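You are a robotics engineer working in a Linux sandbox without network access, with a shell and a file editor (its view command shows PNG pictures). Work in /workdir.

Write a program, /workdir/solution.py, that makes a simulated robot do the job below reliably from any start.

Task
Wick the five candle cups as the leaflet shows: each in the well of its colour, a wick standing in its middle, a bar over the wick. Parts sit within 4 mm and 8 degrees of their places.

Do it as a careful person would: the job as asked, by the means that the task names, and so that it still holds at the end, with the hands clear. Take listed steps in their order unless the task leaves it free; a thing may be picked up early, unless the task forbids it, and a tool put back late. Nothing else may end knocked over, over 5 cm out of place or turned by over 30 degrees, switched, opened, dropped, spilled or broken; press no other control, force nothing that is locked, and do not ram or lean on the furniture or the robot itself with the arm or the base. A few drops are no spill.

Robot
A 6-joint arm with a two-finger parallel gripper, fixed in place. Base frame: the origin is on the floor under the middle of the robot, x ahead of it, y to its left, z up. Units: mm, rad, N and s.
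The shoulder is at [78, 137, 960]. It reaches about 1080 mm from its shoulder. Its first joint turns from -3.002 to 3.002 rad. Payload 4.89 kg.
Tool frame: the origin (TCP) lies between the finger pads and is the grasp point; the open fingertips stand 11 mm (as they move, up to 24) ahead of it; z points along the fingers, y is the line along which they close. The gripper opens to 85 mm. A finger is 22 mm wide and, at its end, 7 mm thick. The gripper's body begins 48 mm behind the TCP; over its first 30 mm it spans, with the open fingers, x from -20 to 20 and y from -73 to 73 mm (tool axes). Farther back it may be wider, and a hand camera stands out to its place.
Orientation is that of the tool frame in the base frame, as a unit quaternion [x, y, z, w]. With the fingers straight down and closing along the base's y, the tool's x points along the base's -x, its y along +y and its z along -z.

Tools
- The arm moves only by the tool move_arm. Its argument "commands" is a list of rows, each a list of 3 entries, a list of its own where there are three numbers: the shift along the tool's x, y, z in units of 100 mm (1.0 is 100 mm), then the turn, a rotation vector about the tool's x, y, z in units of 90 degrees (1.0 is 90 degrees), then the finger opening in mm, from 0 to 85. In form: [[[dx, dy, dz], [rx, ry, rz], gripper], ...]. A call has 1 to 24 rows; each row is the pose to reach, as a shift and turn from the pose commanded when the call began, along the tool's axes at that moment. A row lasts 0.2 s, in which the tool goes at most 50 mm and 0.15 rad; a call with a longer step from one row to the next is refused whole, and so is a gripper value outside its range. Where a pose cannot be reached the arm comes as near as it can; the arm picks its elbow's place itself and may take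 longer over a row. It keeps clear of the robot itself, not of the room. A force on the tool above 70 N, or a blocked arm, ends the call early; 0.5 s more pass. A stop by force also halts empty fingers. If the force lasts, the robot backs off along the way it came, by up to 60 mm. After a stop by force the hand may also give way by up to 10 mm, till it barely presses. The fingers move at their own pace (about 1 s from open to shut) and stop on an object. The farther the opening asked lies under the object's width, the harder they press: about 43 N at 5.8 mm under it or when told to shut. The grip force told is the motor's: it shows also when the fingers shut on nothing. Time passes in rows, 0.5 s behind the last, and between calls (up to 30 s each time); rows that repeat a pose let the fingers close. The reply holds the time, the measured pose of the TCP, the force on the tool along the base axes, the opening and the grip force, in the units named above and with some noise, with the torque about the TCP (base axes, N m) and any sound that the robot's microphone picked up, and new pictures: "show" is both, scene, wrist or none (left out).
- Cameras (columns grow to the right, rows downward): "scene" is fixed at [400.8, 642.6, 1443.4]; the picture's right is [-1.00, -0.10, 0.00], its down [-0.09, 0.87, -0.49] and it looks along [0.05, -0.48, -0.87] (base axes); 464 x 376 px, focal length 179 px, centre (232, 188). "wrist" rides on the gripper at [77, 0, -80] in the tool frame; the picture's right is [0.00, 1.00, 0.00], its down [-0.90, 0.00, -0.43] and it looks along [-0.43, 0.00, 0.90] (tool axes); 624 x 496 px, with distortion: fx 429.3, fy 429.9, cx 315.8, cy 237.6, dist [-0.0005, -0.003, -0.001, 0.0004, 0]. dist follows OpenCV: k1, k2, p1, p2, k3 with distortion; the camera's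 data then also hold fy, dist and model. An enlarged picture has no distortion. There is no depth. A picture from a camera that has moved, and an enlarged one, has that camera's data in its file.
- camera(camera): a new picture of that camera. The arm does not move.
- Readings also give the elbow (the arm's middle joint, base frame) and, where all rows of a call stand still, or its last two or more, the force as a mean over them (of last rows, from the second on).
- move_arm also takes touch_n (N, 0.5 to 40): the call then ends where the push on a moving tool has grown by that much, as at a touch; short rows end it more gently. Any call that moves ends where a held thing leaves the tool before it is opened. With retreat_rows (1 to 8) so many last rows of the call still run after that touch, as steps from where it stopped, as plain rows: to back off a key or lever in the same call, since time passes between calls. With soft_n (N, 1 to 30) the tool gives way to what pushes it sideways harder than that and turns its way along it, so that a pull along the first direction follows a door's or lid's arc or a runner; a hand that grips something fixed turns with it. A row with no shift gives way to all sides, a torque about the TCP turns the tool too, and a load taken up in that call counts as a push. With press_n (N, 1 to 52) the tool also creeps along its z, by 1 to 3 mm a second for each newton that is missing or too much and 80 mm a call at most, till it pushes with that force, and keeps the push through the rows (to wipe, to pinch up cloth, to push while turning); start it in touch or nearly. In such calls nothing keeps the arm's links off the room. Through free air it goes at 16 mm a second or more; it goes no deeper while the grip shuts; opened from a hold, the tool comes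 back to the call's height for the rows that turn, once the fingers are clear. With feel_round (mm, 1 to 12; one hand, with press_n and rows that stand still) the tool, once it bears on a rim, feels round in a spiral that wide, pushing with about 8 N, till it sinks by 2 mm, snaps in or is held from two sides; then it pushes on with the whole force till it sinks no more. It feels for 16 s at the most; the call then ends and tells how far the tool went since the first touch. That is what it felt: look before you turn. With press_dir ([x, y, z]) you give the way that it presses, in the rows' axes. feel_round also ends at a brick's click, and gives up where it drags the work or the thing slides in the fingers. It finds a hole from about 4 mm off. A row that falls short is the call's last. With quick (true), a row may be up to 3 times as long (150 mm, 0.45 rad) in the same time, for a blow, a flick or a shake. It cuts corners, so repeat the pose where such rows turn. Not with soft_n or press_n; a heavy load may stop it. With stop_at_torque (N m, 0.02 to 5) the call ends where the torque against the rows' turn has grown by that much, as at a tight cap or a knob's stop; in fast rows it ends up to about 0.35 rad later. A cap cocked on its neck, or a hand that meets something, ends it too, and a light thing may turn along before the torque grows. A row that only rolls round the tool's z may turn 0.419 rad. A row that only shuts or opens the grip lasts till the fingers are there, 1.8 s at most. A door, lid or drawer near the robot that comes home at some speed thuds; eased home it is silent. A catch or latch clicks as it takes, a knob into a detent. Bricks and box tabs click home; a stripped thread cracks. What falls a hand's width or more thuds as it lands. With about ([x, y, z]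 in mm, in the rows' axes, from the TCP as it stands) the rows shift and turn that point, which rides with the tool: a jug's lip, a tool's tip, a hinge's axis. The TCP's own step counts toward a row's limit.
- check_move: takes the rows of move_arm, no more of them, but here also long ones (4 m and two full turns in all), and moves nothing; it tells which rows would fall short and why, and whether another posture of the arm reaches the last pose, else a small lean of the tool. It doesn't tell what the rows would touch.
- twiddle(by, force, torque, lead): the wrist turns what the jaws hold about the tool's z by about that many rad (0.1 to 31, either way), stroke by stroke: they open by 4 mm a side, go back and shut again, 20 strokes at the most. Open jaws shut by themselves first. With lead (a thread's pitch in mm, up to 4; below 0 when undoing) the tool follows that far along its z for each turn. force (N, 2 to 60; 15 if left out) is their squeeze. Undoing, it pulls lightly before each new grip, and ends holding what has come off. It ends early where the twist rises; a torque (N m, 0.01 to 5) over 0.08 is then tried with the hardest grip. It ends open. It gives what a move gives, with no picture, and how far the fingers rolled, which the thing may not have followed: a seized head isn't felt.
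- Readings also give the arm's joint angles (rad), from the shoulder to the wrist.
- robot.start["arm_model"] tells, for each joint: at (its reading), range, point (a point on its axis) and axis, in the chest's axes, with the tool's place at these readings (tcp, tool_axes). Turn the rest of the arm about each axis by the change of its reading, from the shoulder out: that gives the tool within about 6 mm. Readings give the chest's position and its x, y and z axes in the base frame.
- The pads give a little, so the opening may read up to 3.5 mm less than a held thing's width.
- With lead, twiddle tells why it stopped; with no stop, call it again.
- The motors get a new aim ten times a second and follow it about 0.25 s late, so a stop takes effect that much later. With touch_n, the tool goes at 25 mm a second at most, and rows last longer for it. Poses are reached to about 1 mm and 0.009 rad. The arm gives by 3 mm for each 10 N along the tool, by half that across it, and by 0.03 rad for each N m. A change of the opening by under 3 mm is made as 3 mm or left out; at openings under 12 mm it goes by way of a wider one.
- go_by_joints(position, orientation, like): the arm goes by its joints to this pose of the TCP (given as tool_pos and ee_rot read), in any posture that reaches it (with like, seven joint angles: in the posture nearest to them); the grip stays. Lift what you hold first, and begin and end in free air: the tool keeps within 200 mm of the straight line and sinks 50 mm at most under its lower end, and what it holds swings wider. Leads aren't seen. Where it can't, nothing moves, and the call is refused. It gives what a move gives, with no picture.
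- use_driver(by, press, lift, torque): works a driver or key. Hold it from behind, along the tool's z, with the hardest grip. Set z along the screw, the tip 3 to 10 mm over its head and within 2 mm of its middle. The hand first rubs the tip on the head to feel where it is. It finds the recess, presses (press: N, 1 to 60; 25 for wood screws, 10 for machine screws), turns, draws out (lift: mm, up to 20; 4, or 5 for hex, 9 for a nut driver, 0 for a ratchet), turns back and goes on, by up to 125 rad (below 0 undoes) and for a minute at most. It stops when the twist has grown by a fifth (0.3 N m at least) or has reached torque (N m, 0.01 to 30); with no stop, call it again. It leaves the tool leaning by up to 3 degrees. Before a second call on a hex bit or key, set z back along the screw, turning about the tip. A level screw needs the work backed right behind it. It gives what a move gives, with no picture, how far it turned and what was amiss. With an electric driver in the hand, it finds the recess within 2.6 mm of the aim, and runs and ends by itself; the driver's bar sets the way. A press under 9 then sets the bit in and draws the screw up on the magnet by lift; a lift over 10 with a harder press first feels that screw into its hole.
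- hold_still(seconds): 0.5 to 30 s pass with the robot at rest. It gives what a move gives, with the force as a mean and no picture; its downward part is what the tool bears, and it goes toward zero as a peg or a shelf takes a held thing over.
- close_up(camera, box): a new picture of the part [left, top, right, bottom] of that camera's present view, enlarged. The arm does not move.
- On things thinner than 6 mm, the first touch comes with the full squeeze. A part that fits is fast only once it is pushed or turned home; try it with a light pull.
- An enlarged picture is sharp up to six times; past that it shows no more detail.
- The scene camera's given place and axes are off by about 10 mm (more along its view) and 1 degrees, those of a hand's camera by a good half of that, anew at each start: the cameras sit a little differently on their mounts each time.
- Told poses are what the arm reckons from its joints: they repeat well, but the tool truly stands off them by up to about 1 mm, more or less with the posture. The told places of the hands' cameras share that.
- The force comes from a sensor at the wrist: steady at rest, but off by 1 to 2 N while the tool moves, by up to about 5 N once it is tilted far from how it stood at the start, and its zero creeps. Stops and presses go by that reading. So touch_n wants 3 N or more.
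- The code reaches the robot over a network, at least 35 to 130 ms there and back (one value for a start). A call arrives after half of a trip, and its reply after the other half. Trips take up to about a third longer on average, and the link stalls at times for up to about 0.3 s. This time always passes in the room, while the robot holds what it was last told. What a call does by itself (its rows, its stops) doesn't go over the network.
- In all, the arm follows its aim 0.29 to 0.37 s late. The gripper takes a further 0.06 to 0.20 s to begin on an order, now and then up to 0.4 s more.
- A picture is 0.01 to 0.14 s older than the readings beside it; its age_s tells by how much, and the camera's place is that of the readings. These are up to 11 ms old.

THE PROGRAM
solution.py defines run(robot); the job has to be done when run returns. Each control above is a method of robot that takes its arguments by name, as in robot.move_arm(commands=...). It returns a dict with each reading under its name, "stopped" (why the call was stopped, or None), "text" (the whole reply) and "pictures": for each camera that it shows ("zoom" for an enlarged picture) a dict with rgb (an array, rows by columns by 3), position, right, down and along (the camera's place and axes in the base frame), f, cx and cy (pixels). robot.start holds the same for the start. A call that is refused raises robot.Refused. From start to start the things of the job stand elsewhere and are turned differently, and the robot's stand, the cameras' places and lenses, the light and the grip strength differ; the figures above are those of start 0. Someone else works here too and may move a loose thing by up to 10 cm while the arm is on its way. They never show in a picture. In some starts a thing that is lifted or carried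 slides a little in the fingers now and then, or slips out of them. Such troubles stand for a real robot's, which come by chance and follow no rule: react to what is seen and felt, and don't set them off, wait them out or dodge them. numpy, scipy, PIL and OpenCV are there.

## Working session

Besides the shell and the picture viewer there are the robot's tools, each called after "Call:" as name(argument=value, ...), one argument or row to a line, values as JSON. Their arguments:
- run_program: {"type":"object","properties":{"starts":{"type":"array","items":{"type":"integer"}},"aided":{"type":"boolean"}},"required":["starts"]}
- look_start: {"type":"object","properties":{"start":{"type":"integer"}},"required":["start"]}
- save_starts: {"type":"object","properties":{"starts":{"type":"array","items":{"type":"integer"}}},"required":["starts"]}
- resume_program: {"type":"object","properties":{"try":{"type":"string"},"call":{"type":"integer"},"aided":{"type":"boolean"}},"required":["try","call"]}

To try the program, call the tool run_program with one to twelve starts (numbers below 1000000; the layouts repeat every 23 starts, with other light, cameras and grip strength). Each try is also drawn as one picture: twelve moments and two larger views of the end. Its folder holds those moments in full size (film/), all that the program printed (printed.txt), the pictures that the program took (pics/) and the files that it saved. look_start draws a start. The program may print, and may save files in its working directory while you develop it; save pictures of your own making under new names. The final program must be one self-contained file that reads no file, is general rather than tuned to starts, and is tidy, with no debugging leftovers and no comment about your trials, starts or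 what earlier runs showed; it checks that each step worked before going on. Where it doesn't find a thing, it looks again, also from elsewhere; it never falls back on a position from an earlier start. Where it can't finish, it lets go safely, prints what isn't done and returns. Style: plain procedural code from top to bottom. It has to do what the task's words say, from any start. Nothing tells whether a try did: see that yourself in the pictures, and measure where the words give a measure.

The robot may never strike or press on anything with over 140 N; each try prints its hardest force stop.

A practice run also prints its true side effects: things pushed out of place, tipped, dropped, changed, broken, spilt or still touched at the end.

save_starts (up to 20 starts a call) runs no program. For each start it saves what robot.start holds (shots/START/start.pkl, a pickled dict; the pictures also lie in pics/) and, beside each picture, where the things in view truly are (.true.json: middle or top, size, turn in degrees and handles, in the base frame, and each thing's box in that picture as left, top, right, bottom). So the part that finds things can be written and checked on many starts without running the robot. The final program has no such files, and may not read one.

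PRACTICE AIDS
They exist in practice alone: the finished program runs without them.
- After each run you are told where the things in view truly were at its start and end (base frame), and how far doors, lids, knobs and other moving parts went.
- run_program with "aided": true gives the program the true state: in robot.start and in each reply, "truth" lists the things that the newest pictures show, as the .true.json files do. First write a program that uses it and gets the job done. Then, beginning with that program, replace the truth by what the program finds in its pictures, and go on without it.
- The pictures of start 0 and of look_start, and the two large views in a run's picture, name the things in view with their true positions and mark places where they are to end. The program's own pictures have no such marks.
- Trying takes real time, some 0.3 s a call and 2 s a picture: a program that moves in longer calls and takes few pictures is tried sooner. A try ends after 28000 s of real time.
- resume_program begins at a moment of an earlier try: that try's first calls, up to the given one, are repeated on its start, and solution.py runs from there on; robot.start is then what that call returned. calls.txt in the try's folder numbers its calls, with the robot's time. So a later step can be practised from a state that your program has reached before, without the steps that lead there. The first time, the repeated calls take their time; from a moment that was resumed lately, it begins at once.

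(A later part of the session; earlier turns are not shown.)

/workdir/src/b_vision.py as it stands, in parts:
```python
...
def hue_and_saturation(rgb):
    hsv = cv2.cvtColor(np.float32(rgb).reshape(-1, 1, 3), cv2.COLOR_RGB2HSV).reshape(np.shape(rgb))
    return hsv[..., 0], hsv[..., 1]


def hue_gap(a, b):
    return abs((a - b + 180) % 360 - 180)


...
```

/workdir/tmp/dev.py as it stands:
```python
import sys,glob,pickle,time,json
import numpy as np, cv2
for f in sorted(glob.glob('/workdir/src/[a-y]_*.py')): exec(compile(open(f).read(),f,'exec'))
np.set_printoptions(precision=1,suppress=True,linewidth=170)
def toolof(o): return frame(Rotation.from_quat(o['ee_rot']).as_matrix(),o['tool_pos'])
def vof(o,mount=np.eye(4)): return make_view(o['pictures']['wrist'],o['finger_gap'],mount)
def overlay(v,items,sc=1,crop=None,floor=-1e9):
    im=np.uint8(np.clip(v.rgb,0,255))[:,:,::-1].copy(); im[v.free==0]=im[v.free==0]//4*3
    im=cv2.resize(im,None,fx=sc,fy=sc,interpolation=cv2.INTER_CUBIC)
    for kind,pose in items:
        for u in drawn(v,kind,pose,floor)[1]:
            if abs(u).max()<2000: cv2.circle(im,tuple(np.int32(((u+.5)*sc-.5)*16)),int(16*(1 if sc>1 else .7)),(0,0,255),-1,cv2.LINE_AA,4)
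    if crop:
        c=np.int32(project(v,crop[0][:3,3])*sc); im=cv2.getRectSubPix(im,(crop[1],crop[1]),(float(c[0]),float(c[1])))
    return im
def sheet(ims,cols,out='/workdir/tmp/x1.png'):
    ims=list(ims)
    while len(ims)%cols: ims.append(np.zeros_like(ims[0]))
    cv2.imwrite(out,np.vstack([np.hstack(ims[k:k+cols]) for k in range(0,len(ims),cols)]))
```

View /workdir/start0/pics/000_scene.png

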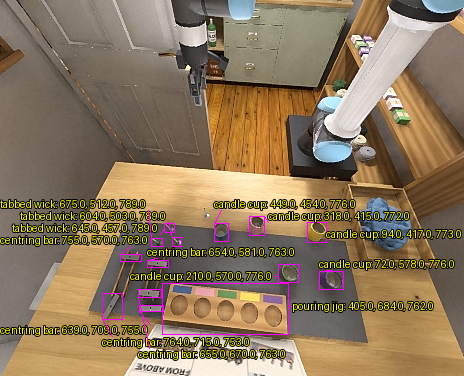

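```bash
cd /workdir; cat tmp/lst.py; python tmp/lst.py | head -150; cat tmp/geo.py; ls shots/0 shots/0/pics; cat start0/pics/000_scene.true.json 2>/dev/null | head -50
```

```text
import pickle,json,numpy as np
for i in range(26):
    s=pickle.load(open(f'shots/{i}/start.pkl','rb'))
    th={}
    for c in ('scene','wrist'):
        for t in json.load(open(f'shots/{i}/pics/000_{c}.true.json'))['things']:
            if 'size' not in t: print('   ODD',t); continue
            th[(t['name'],tuple(t['centre']))]=t
    sc=s['pictures']['scene']
    print(i,'tool',s['tool_pos'],'sh',np.round(np.array(s['arm_model']['point'][0])+s['chest position']),'cam',sc['position'],sc['f'],sc['rgb'].shape, 'w',s['pictures']['wrist']['f'],s['pictures']['wrist']['rgb'].shape)
    for n in sorted(set(k[0] for k in th)):
        L=[t for k,t in th.items() if k[0]==n]
        print('   ',n[:8],set(tuple(t['size']) for t in L),' '.join('%d,%d,%d/%d'%(*t['centre'],t['yaw'])+('/t%d'%t['tilt'] if t['tilt'] else '') for t in L))
0 tool [555.8, 68.8, 1065.2] sh [ 60.   0. 960.] cam [ 400.8  642.6 1443.4] 178.7 (376, 464, 3) w 429.3 (496, 624, 3)
    candle c {(52.0, 52.0, 55.0)} 72,578,776/-108 94,417,773/-155/t15 210,570,776/0 318,415,772/144/t14 449,454,776/-80
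    centring {(66.0, 16.0, 12.0)} 654,581,763/0 755,570,763/0 639,709,755/5 764,715,753/-106/t5 655,670,763/0
    pouring  {(370.0, 96.0, 26.0)} 405,684,762/0
    tabbed w {(20.0, 20.0, 80.0)} 645,457,789/0 604,503,789/-145 675,512,789/0
1 tool [194.9, 407.9, 994.8] sh [ 60.   0. 960.] cam [ 221.5  503.4 1442. ] 214.8 (376, 464, 3) w 429.3 (496, 624, 3)
    candle c {(52.0, 52.0, 55.0)} 221,555,776/161 -10,526,776/90 22,636,776/47 -64,644,776/-156 331,521,776/52
    centring {(66.0, 16.0, 12.0)} 536,611,763/28 675,626,763/24 636,753,755/-7 635,686,763/176/t14 563,757,755/71
    pouring  {(370.0, 96.0, 26.0)} 301,719,762/-179
    tabbed w {(20.0, 20.0, 80.0)} 439,431,780/-19 545,507,789/0 605,507,789/0 515,562,789/0 575,562,789/0
2 tool [76.6, 590.4, 1015.8] sh [ 60.   0. 960.] cam [ 395.   503.2 1281.8] 155.5 (376, 464, 3) w 429.3 (496, 624, 3)
    candle c {(52.0, 52.0, 55.0)} -128,659,776/52 249,527,776/41 39,614,776/-146 18,503,776/-31 -164,554,776/-72
    centring {(66.0, 16.0, 12.0)} 458,610,763/0 558,611,763/0 458,660,763/0 540,742,755/-21 469,761,752/-112/t6
    pouring  {(370.0, 96.0, 26.0)} 208,723,762/0
    tabbed w {(20.0, 20.0, 80.0)} 421,442,780/-171 438,499,789/64 509,497,789/0 419,552,789/0 479,552,789/0
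3 tool [439.1, 283.7, 1034.7] sh [ 60.   0. 960.] cam [ 219.9  646.4 1442.1] 181.0 (376, 464, 3) w 429.3 (496, 624, 3)
    candle c {(52.0, 52.0, 55.0)} -23,447,776/81 -61,572,776/-63 -169,564,776/39 -137,476,776/-119 173,475,776/165
    centring {(66.0, 16.0, 12.0)} 428,585,761/48/t13 555,570,763/0 490,735,752/-145/t11 555,608,763/-165 455,670,763/0
    pouring  {(370.0, 96.0, 26.0)} 205,684,762/0
    tabbed w {(20.0, 20.0, 80.0)} 445,457,789/0 533,456,789/147 415,512,789/0 475,512,789/0
4 tool [263.1, 586.3, 1003.5] sh [ 60.   0. 960.] cam [ 392.3 -487.4 1452.6] 178.8 (376, 464, 3) w 429.3 (496, 624, 3)
    candle c {(52.0, 52.0, 55.0)} -80,467,776/3 -192,429,776/125 218,445,776/172 -180,606,776/-104 -9,563,776/129
    centring {(66.0, 16.0, 12.0)} 436,560,763/0 536,560,763/0 436,610,763/0 573,673,755/100 498,713,755/-147
    pouring  {(370.0, 96.0, 26.0)} 186,674,762/0
    tabbed w {(20.0, 20.0, 80.0)} 345,433,789/-43 426,447,789/0 486,447,789/0 396,502,789/0 456,502,789/0
5 tool [539.2, 204.3, 1049.6] sh [ 60.  -0. 960.] cam [  54.6  643.3 1282.8] 155.5 (376, 464, 3) w 429.3 (496, 624, 3)
    candle c {(52.0, 52.0, 55.0)} -47,563,776/-170 -179,518,776/143 8,441,776/106 -160,423,774/-165/t20 158,490,776/77
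    centring {(66.0, 16.0, 12.0)} 455,570,763/0 555,570,763/0 455,620,763/0 624,636,752/-33/t7 487,681,761/153/t10
    pouring  {(370.0, 96.0, 26.0)} 205,684,762/0
    tabbed w {(20.0, 20.0, 80.0)} 445,457,789/0 505,457,789/0
6 tool [337.8, 471.9, 1061.5] sh [ 60.   0. 960.] cam [  51.3  504.2 1281.2] 155.5 (376, 464, 3) w 429.3 (496, 624, 3)
    candle c {(52.0, 52.0, 55.0)} -107,520,776/86 109,418,773/152/t15 245,469,776/173 -177,522,776/1 126,550,776/120
    centring {(66.0, 16.0, 12.0)} 455,570,763/0 555,570,763/0 455,620,763/0 616,663,755/-59 495,689,757/-53/t90
    pouring  {(370.0, 96.0, 26.0)} 205,684,762/0
    tabbed w {(20.0, 20.0, 80.0)} 335,337,780/-160 445,457,789/0 505,457,789/0 415,512,789/0 475,512,789/0
   ODD {'name': 'blue t-shirt', 'centre': [-222.0, 360.0, 777.0], 'corners': [[-132.0, 408.0, 748.0], [-205.0, 464.0, 794.0], [-327.0, 359.0, 770.0], [-232.0, 239.0, 749.0]], 'top_z': 851.0, 'own_corners': [[-180.0, 342.0, 748.0], [-246.0, 347.0, 747.0], [-313.0, 343.0, 747.0], [-167.0, 404.0, 747.0]], 'lies_open': 0.2, 'neck': [-261.0, 371.0, 782.0], 'box': [201, 265, 208, 281]}
   ODD {'name': 'blue t-shirt', 'centre': [-222.0, 360.0, 777.0], 'corners': [[-132.0, 408.0, 748.0], [-205.0, 464.0, 794.0], [-327.0, 359.0, 770.0], [-232.0, 239.0, 749.0]], 'top_z': 851.0, 'own_corners': [[-180.0, 342.0, 748.0], [-246.0, 347.0, 747.0], [-313.0, 343.0, 747.0], [-167.0, 404.0, 747.0]], 'lies_open': 0.2, 'neck': [-261.0, 371.0, 782.0]}
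7 tool [16.3, 630.9, 1030.0] sh [ 60.   0. 960.] cam [  47.4 -485.4 1454. ] 187.6 (376, 464, 3) w 429.3 (496, 624, 3)
    candle b {(860.0, 300.0, 21.0)} 355,585,750/0
    candle c {(52.0, 52.0, 55.0)} 46,613,776/3 280,480,776/-27 214,582,776/95 33,463,776/-60 134,444,776/98
    candle l {(420.0, 193.0, 265.0)} 355,845,873/0
    centring {(66.0, 16.0, 12.0)} 605,570,763/0 705,570,763/0 728,717,755/-170 630,623,762/-10/t12
    pouring  {(370.0, 96.0, 26.0)} 355,684,762/0
    tabbed w {(20.0, 20.0, 80.0)} 476,378,746/23/t96
8 tool [540.8, 146.9, 1076.4] sh [ 60.  -0. 960.] cam [ 398.   644.7 1441.6] 179.4 (376, 464, 3) w 429.3 (496, 624, 3)
    candle c {(52.0, 52.0, 55.0)} -60,554,776/-97 133,558,776/-132 273,521,776/146 15,485,776/0 43,566,776/126
    centring {(66.0, 16.0, 12.0)} 555,570,763/0 655,570,763/0 555,620,763/0 655,620,763/0 644,739,751/157/t10
    pouring  {(370.0, 96.0, 26.0)} 305,684,762/0
    tabbed w {(20.0, 20.0, 80.0)} 532,472,789/80 632,450,789/134
9 tool [121.1, 634.5, 1061.0] sh [ 60.  -0. 960.] cam [ 397.2  647.7 1281.1] 155.5 (376, 464, 3) w 429.3 (496, 624, 3)
    candle c {(52.0, 52.0, 55.0)} -9,568,776/88 142,485,776/-156 -102,437,776/81 -5,471,776/-145 -147,598,776/-78
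    centring {(66.0, 16.0, 12.0)} 455,570,763/0 555,570,763/0 455,620,763/0 582,711,757/116/t90 465,733,755/-12
    pouring  {(370.0, 96.0, 26.0)} 205,684,762/0
    tabbed w {(20.0, 20.0, 80.0)} 376,374,780/42 445,457,789/0 531,451,789/-20 415,512,789/0 475,512,789/0
10 tool [199.8, 576.8, 1069.0] sh [ 60.  -0. 960.] cam [  53.8 -489.8 1446.3] 206.4 (376, 464, 3) w 429.3 (496, 624, 3)
    candle c {(52.0, 52.0, 55.0)} 4,622,776/171 359,567,776/-60 278,557,776/75 42,516,776/-154 149,496,776/72
    centring {(66.0, 16.0, 12.0)} 605,620,763/0 705,620,763/0 678,793,751/114/t8 758,753,755/-147 637,696,761/-28/t10
    pouring  {(370.0, 96.0, 26.0)} 355,734,762/0
    tabbed w {(20.0, 20.0, 80.0)} 512,494,789/57 595,507,789/0 655,507,789/0 565,562,789/0 625,562,789/0
11 tool [392.6, 320.6, 1083.5] sh [ 60.   0. 960.] cam [  54.1  644.3 1442.3] 174.7 (376, 464, 3) w 429.3 (496, 624, 3)
    candle c {(52.0, 52.0, 55.0)} 75,516,776/-134 32,427,776/162 -130,600,776/36 -28,509,776/-130 -247,438,776/-125
    centring {(66.0, 16.0, 12.0)} 380,556,763/0 480,556,763/0 379,606,763/0 529,683,755/-103 446,709,753/-43/t8
    pouring  {(370.0, 96.0, 26.0)} 129,669,762/0
    tabbed w {(20.0, 20.0, 80.0)} 286,367,780/119 370,443,789/0 430,443,789/0 340,498,789/0 400,498,789/0
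12 tool [408.7, 349.9, 1024.9] sh [ 60.   0. 960.] cam [ 220.1  501.3 1441.6] 212.6 (376, 464, 3) w 429.3 (496, 624, 3)
    candle c {(52.0, 52.0, 55.0)} 146,492,776/50 235,521,776/17 -85,649,776/-164 -89,500,776/126 -14,599,776/179
    centring {(66.0, 16.0, 12.0)} 505,570,763/0 634,566,761/-142/t12 505,620,763/0 629,697,758/174/t31 573,740,751/-13/t11
    pouring  {(370.0, 96.0, 26.0)} 255,684,762/0
    tabbed w {(20.0, 20.0, 80.0)} 430,375,746/172/t96 495,457,789/0 555,457,789/0 465,512,789/0 540,498,789/88
13 tool [571.9, 255.8, 1098.4] sh [ 60.   0. 960.] cam [  54.3  649.  1281.3] 155.5 (376, 464, 3) w 429.3 (496, 624, 3)
    candle c {(52.0, 52.0, 55.0)} -75,654,776/-22 259,580,776/52 7,647,776/-102 -72,562,776/-168 70,554,776/1
    centring {(66.0, 16.0, 12.0)} 517,656,763/1 617,658,763/1 516,706,763/1 661,733,755/-64 597,812,753/-47/t8
    pouring  {(370.0, 96.0, 26.0)} 264,763,762/1
    tabbed w {(20.0, 20.0, 80.0)} 464,461,780/127 510,542,789/1 570,544,789/1 479,597,789/1
14 tool [-116.0, 595.7, 1039.3] sh [ 60.  -0. 960.] cam [ 394.9  497.4 1282.7] 155.5 (376, 464, 3) w 429.3 (496, 624, 3)
    candle c {(52.0, 52.0, 55.0)} -262,466,776/76 -20,466,776/157 85,537,776/-177 -176,416,772/8/t14 107,468,776/-178
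    centring {(66.0, 16.0, 12.0)} 285,563,755/44 482,593,762/3/t12 355,620,763/0 461,732,752/-129/t11 341,700,757/-162/t90
    pouring  {(370.0, 96.0, 26.0)} 105,684,762/0
    tabbed w {(20.0, 20.0, 80.0)} 182,398,780/-126 345,457,789/0 405,457,789/0 315,512,789/0 375,512,789/0
15 tool [99.1, 458.2, 1020.2] sh [ 60.  -0. 960.] cam [  52.   648.2 1281.9] 174.8 (376, 464, 3) w 429.3 (496, 624, 3)
    candle c {(52.0, 52.0, 55.0)} -124,571,776/68 139,559,776/-137 60,570,776/0 -95,441,776/-95 -32,553,776/-94
    centring {(66.0, 16.0, 12.0)} 480,561,762/-148/t12 605,570,763/0 576,717,755/23 605,620,763/0 571,667,761/164/t10
    pouring  {(370.0, 96.0, 26.0)} 255,684,762/0
    tabbed w {(20.0, 20.0, 80.0)} 469,382,780/-104 495,457,789/0 555,457,789/0 465,512,789/0 525,512,789/0
16 tool [493.4, 263.6, 1090.0] sh [ 60.   0. 960.] cam [ 397.3  496.1 1442.3] 158.3 (376, 464, 3) w 429.3 (496, 624, 3)
    candle c {(52.0, 52.0, 55.0)} -41,601,776/-139 81,559,776/52 -117,455,776/117 175,517,776/33 305,469,776/-43
    centring {(66.0, 16.0, 12.0)} 477,567,761/-148/t12 604,554,763/-1 506,691,755/-169 593,664,763/121/t18 505,655,763/-1
    pouring  {(370.0, 96.0, 26.0)} 255,671,762/-1
    tabbed w {(20.0, 20.0, 80.0)} 427,361,780/-37 493,442,789/-1 580,440,789/-18 464,497,789/-1 524,496,789/-1
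17 tool [233.8, 380.6, 1096.3] sh [ 60.  -0. 960.] cam [ 221.9  497.8 1440.1] 208.1 (376, 464, 3) w 429.3 (496, 624, 3)
    candle c {(52.0, 52.0, 55.0)} 165,459,776/-79 377,507,776/101 40,524,776/82 24,437,776/-33 -3,600,776/21
    centring {(66.0, 16.0, 12.0)} 534,575,755/124 683,542,762/-10/t14 625,606,763/-4/t14 704,609,763/0 652,704,755/13
    pouring  {(370.0, 96.0, 26.0)} 354,675,762/0
    tabbed w {(20.0, 20.0, 80.0)} 416,429,789/-94 593,447,789/0 653,446,789/0 564,502,789/0 624,502,789/0
18 tool [199.5, 417.2, 1034.3] sh [ 60.  -0. 960.] cam [ 220.6  647.1 1441.8] 240.3 (376, 464, 3) w 429.3 (496, 624, 3)
    candle c {(52.0, 52.0, 55.0)} 17,580,776/94 114,536,776/-111 240,515,776/-115 -39,422,774/19/t19 -114,523,776/-129
    centring {(66.0, 16.0, 12.0)} 505,570,763/0 631,596,762/38/t13 527,726,753/144/t11 597,723,753/-125/t7 505,670,763/0
    pouring  {(370.0, 96.0, 26.0)} 255,684,762/0
    tabbed w {(20.0, 20.0, 80.0)} 419,462,789/60 495,457,789/0 555,457,789/0 465,512,789/0 525,512,789/0
19 tool [-111.7, 574.5, 1026.9] sh [ 60.  -0. 960.] cam [ 394.8  647.1 1441.9] 195.9 (376, 464, 3) w 429.3 (496, 624, 3)
    candle b {(860.0, 300.0, 21.0)} 105,585,750/0
    candle c {(52.0, 52.0, 55.0)} -204,600,776/97 145,473,776/16 -283,514,776/-131 -18,567,776/-88 54,421,773/38/t18
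    centring {(66.0, 16.0, 12.0)} 355,570,763/0 455,570,763/0 355,620,763/0 483,701,761/-143/t12 397,680,755/-80
    pouring  {(370.0, 96.0, 26.0)} 105,684,762/0
    tabbed w {(20.0, 20.0, 80.0)} 272,384,746/178/t96 343,466,789/173 405,457,789/0 315,512,789/0
20 tool [96.4, 510.1, 1099.3] sh [ 60.   0. 960.] cam [ 219.9  645.9 1442.2] 186.1 (376, 464, 3) w 429.3 (496, 624, 3)
    candle c {(52.0, 52.0, 55.0)} 44,420,773/-130/t16 126,523,776/-173 46,639,776/-100 45,544,776/121 380,514,776/-59
    centring {(66.0, 16.0, 12.0)} 655,570,763/0 755,570,763/0 685,607,761/17/t11 795,683,760/-14/t9 717,690,755/91
    pouring  {(370.0, 96.0, 26.0)} 405,684,762/0
    tabbed w {(20.0, 20.0, 80.0)} 572,378,746/-4/t96 645,457,789/0 705,457,789/0 615,512,789/0 675,512,789/0
21 tool [432.7, 259.6, 1094.2] sh [ 60.   0. 960.] cam [ 221.4  642.8 1443.5] 155.5 (376, 464, 3) w 429.3 (496, 624, 3)
    candle c {(52.0, 52.0, 55.0)} 111,601,776/-16 211,608,776/114 -56,617,776/43 303,550,776/144 22,500,776/114
    centring {(66.0, 16.0, 12.0)} 529,638,762/15/t12 655,620,763/0 561,777,755/19 648,756,755/106 555,720,763/0
    pouring  {(370.0, 96.0, 26.0)} 305,734,762/0
    tabbed w {(20.0, 20.0, 80.0)} 459,460,780/142 545,507,789/0 605,507,789/0 515,562,789/0 575,562,789/0
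22 tool [184.6, 574.2, 1022.6] sh [ 60.  -0. 960.] cam [ 400.4 -485.5 1291.4] 222.0 (376, 464, 3) w 429.3 (496, 624, 3)
    candle b {(860.0, 300.0, 21.0)} 390,631,750/0
    candle c {(52.0, 52.0, 55.0)} 6,581,776/-60 367,571,776/139 186,635,776/-38 281,544,776/-123 26,676,776/-86
    candle l {(420.0, 193.0, 265.0)} 405,895,873/0
    centring {(66.0, 16.0, 12.0)} 640,614,763/0 640,664,763/0 740,663,763/0
    pouring  {(370.0, 96.0, 26.0)} 391,730,762/0
    tabbed w {(20.0, 20.0, 80.0)} 528,516,789/-129 629,501,789/0 599,556,789/0
23 tool [287.4, 437.4, 1093.7] sh [ 60.   0. 960.] cam [ 403.2  645.8 1442.6] 182.3 (376, 464, 3) w 429.3 (496, 624, 3)
    candle c {(52.0, 52.0, 55.0)} 72,578,776/-108 94,417,773/-155/t15 210,570,776/0 318,415,772/144/t14 449,454,776/-80
    centring {(66.0, 16.0, 12.0)} 654,581,763/0 755,570,763/0 639,709,755/5 764,715,753/-106/t5 655,670,763/0
    pouring  {(370.0, 96.0, 26.0)} 405,684,762/0
    tabbed w {(20.0, 20.0, 80.0)} 518,384,780/133 645,457,789/0 720,461,789/-4 604,503,789/-145 675,512,789/0
24 tool [107.8, 489.9, 1059.7] sh [ 60.   0. 960.] cam [ 396.7  649.6 1442. ] 183.6 (376, 464, 3) w 429.3 (496, 624, 3)
    candle c {(52.0, 52.0, 55.0)} 221,555,776/161 -10,526,776/90 22,636,776/46 -64,644,776/-156 331,521,776/52
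    centring {(66.0, 16.0, 12.0)} 536,611,763/28 675,626,763/24 636,753,755/-8 635,686,763/176/t14 563,757,755/71
    pouring  {(370.0, 96.0, 26.0)} 301,719,762/-179
    tabbed w {(20.0, 20.0, 80.0)} 440,431,780/-19 545,507,789/0 605,507,789/0 515,562,789/0 575,562,789/0
25 tool [-99.5, 547.8, 1082.4] sh [ 60.   0. 960.] cam [ 215.1  503.2 1441.8] 155.5 (376, 464, 3) w 429.3 (496, 624, 3)
    candle c {(52.0, 52.0, 55.0)} -128,659,776/52 249,527,776/41 39,614,776/-146 18,503,776/-31 -164,554,776/-72
    centring {(66.0, 16.0, 12.0)} 458,610,763/0 558,611,763/0 458,660,763/0 540,742,755/-21 469,761,752/-112/t6
    pouring  {(370.0, 96.0, 26.0)} 208,723,762/0
    tabbed w {(20.0, 20.0, 80.0)} 421,442,780/-171 438,499,789/64 509,497,789/0 419,552,789/0 479,552,789/0
import sys; sys.path.insert(0,'tmp')
from core0 import *
np.set_printoptions(precision=2,suppress=True,linewidth=170)
def jig(d):
    pitch,ly,lw,lh,wy,wr,lz=d
    return np.vstack([np.vstack([rect(k*pitch,ly,lz,lw,lh,8,4),circ((k*pitch,wy,0),wr,24)]) for k in range(-2,3)]+[rect(0,0,0,370,96,30,10)])
def fing(d,g=85):
    yi,yo,zb=d; out=[]
    for s in (-1,1):
        out+=[seg((11,s*(g/2+yi),zb),(11,s*(g/2+yi),zb+34),14),seg((11,s*(g/2+yo),zb),(11,s*(g/2+yo),zb+34),14),seg((11,s*(g/2+yi+.7),zb),(11,s*(g/2+yo-.7),zb),6)]
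    return np.vstack(out)
a=np.arcsin(.43); NOM=frame(np.array([[0,1,0],[-np.cos(a),0,-np.sin(a)],[-np.sin(a),0,np.cos(a)]]).T,(77,0,-80))
for s in (0,1,12,14,17,20):
    os=[pickle.load(open(f'runs/007_start{s}/v{k}.pkl','rb')) for k in range(9)]
    vs=[mkview(o['pictures']['wrist']) for o in os]
    ms=[inv(frame(Rotation.from_quat(o['ee_rot']).as_matrix(),o['tool_pos']))@v.told for o,v in zip(os,vs)]
    t=[t for t in os[0]['truth'] if t['name']=='pouring jig'][0]
    x=np.r_[t['centre'][:2],775,0,0,np.radians(t['yaw']),np.zeros(6),72,-33,60,20,9.5,26.8,0]
    use=[vs[k] for k in (0,1,2,3,4,6,7,8)]
    for L in (14,14,10,10,6,6,4,3,2,2):
        M=jig(x[12:]); J=twist(x[:6]); ms_=[]
        for v in use:
            q,n,ok=match(v,v.told@twist(x[6:12]),apply(J,M[:,:3]),M[:,3:]@J[:3,:3].T,L)
            ok&=~((q[:,1]>290)&((q[:,0]<200)|(q[:,0]>440)))
            ms_.append((q,n,ok))
        def res(x):
            P=apply(twist(x[:6]),jig(x[12:])[:,:3])
            return np.concatenate([((proj(v,v.told@twist(x[6:12]),P)-q)*n).sum(1)[ok] for v,(q,n,ok) in zip(use,ms_)]+[(x[12:]-[72,-33,60,20,9.5,26.8,0])*(1000 if L>4 else .1)])
        r=least_squares(res,x,loss='cauchy',f_scale=L/4,x_scale='jac'); x=r.x
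    print(s,'jig',x[:3],np.degrees(x[3:6]),'mount',x[6:9],np.degrees(x[9:12]),'dims',x[12:],'med %.2f'%np.median(abs(r.fun)),len(r.fun))
    cam=np.mean(ms,0)@twist(x[6:12]); y=np.array([0,1.3,7.5,-26.5])
    for L in (5,4,4,3,2):
        M=fing(y[1:4]); ms_=[match(v,frame(p=(0,y[0],0))@cam,M[:,:3],M[:,3:],L) for v in vs]
        r=least_squares(lambda y:np.concatenate([((proj(v,frame(p=(0,y[0],0))@cam,fing(y[1:4])[:,:3])-q)*n).sum(1)[ok] for v,(q,n,ok) in zip(vs,ms_)]),y,loss='cauchy',f_scale=L/4); y=r.x
    print('    fingers dy,yi,yo,zb,dx',y,'med %.2f'%np.median(abs(r.fun)),'nom',np.mean(ms,0)[:3,3],np.mean(ms,0)[:3,2]*100)
shots/0:
pics
start.pkl

shots/0/pics:
000_scene.json
000_scene.png
000_scene.true.json
000_wrist.json
000_wrist.png
000_wrist.true.json
```

```bash
cd /workdir; cat > tmp/t3.py <<'E'
exec(open('tmp/dev.py').read())
s=int(sys.argv[1])
os_=[pickle.load(open(f'runs/007_start{s}/v{k}.pkl','rb')) for k in range(9)]
sheet([o['pictures']['wrist']['rgb'][:,:,::-1] for o in os_],3)
print(os_[1].keys()); print(os_[1]['text'][:1500])
st=pickle.load(open('shots/0/start.pkl','rb')); print(st['arm_model'])
E
python tmp/t3.py 12
```

```text
dict_keys(['stopped', 'text', 't', 'tool_pos', 'ee_rot', 'force', 'mean force', 'moment', 'finger_gap', 'grasp_force', 'joint angles', 'elbow', "joints allow a turn about the tool's z of", 'chest position', 'chest axes', 'truth', 'pictures'])
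t: 7.2
tool_pos: [314.9, 609.7, 986.7]
ee_rot: [0.966, -0.26, 0.002, 0.001]
force: [0.1, 0.7, 0.5]
mean force: [-0.02, 0.59, 0.53]
moment: [-0.09, 0.0, 0.0]
finger_gap: 85.1
grasp_force: 0.1
joint angles: [0.972, 0.422, 0.0, 1.456, 1.876, 1.574, -1.644]
elbow: [153.0, 148.1, 1348.0]
joints allow a turn about the tool's z of: [4.712, -1.396]
chest position: [0.0, 0.2, 959.9]
chest axes: [[1.0, 0.0, 0.0], [0.0, 1.0, 0.0], [0.0, 0.0, 1.0]]
{'at': [-0.13212, -0.00436, 0.0, 1.77465, 1.76994, 1.57202, -0.13212], 'range': [[-2.96706, 2.96706], [-1.65806, 1.95477], [0.0, 0.0], [0.03491, 2.86234], [-1.15192, 4.76475], [-2.96706, 2.96706], [-3.05433, 3.05433]], 'point': [[60.0, 0.0, 0.0], [78.2, 136.8, 0.0], [78.2, 136.8, 0.0], [59.1, 7.2, 425.0], [440.0, -43.4, 347.3], [456.7, 82.5, 347.3], [555.8, 69.2, 247.3]], 'axis': [[0.0, 0.0, 1.0], [0.1317, 0.9913, 0.0], [0.0, 0.0, 0.0], [0.1317, 0.9913, 0.0], [-0.1317, -0.9913, 0.0], [-0.9913, 0.1317, 0.0003], [-0.0004, -0.0012, -1.0]], 'slides': [False, False, False, False, False, False, False], 'tcp': [555.7, 69.0, 105.3], 'tool_axes': [[-1.0, -0.0001, 0.0004], [-0.0001, 1.0, -0.0012], [-0.0004, -0.0012, -1.0]]}
```

View /workdir/tmp/x1.png

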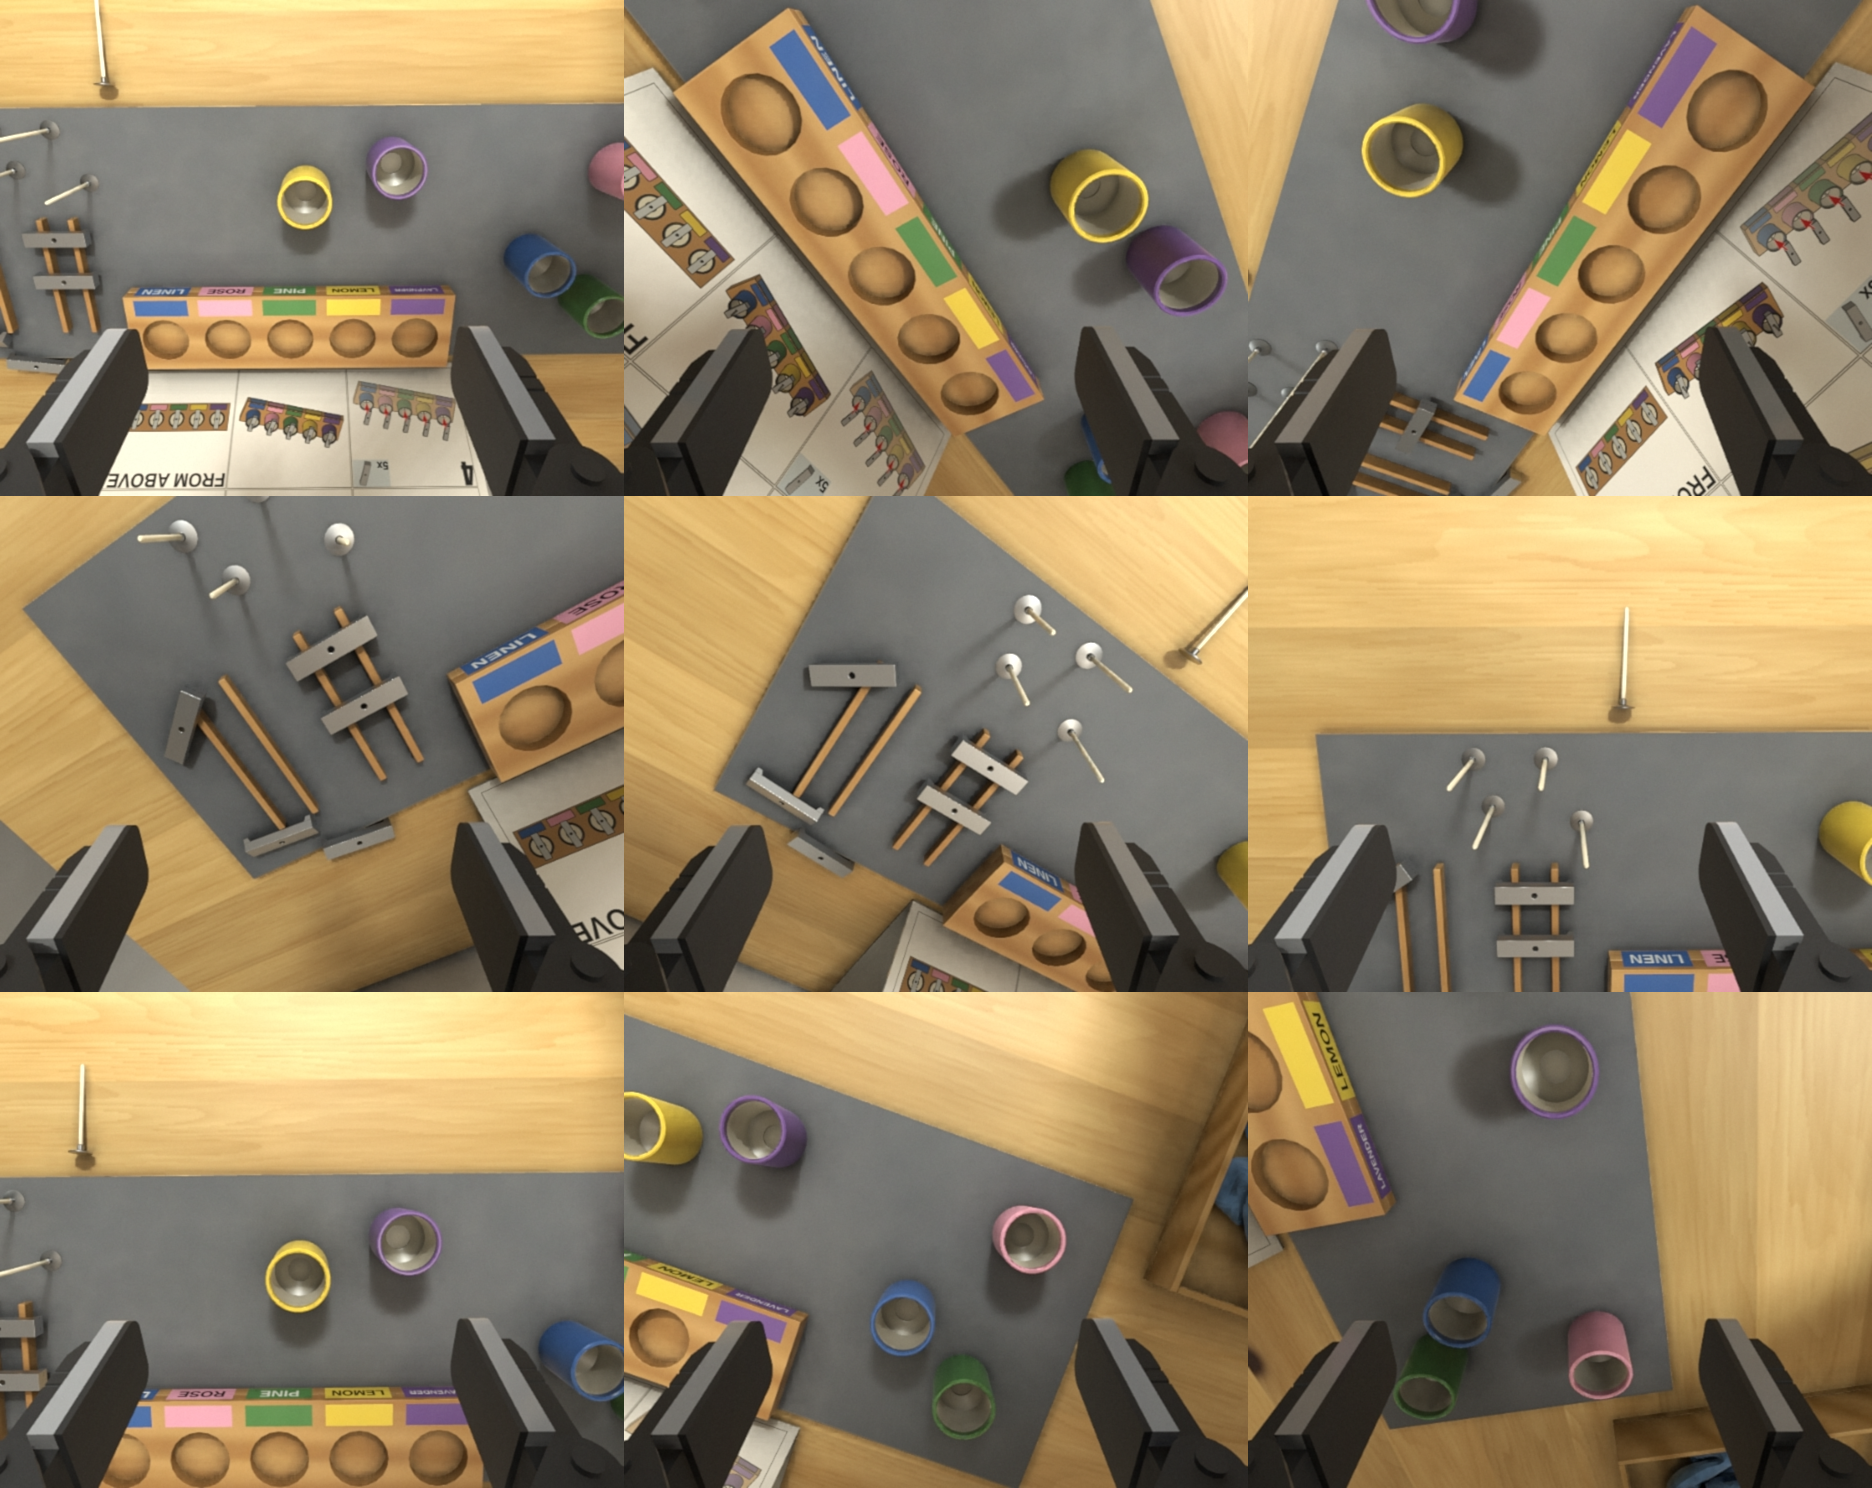

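```bash
cd /workdir; ls runs/007_start12 runs/007_start12/film runs/006_start6/film; python -c "
import cv2
print(cv2.imread('runs/007_start12/film.png').shape)"; cat runs/007_start12/calls.txt | head -8
```

```text
runs/006_start6/film:
00_0s.png
01_5s.png
02_17s.png
03_23s.png
04_28s.png
05_40s.png
06_47s.png
07_61s.png
08_66s.png
09_73s.png
10_87s.png
11_87s.png

runs/007_start12:
calls.txt
film
film.png
fz.pkl
pics
printed.txt
solution.py
v0.pkl
v1.pkl
v2.pkl
v3.pkl
v4.pkl
v5.pkl
v6.pkl
v7.pkl
v8.pkl

runs/007_start12/film:
00_0s.png
01_6s.png
02_6s.png
03_12s.png
04_12s.png
05_18s.png
06_18s.png
07_24s.png
08_24s.png
09_30s.png
10_30s.png
11_31s.png
(1000, 1280, 3)
1 3.1 s move_arm
2 3.9 s move_arm
3 4.0 s close_up
4 6.4 s move_arm
5 7.2 s move_arm
6 11.0 s move_arm
7 11.9 s move_arm
8 14.4 s move_arm
```

View /workdir/runs/007_start12/film.png

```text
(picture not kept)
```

```bash
cd /workdir; cat > tmp/t4.py <<'E'
exec(open('tmp/dev.py').read())
cal=pickle.load(open('tmp/cal.pkl','rb')); ims=[]
for s in (12,14,0):
    m,j,b,col=cal[s]; H,S=hue_and_saturation(col); print(s,H,S*100)
    for k in (0,2,6,7):
        v=vof(pickle.load(open(f'runs/007_start{s}/v{k}.pkl','rb')),m)
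        hue,sat=hue_and_saturation(v.rgb); im=np.uint8(v.rgb[:,:,::-1]*.5)
        for tint,vivid,c in zip(H,S,col):
            mask=(hue_gap(hue,tint)<(6 if 30<tint<70 else 20))&(sat>.8*vivid)
            im[mask]=c[::-1]*255/c.max()
        ims.append(cv2.resize(im,None,fx=.75,fy=.75))
sheet(ims,4)
E
python tmp/t4.py
```

```text
12 [281.6  47.4 103.3 352.  217.1] [33.1 66.9 42.2 29.  51.5]
14 [292.8  44.1  96.6 351.5 219.4] [32.1 69.7 43.2 32.5 49. ]
0 [290.1  43.5  95.6 355.2 219.2] [34.2 69.1 42.3 33.2 47.2]
```

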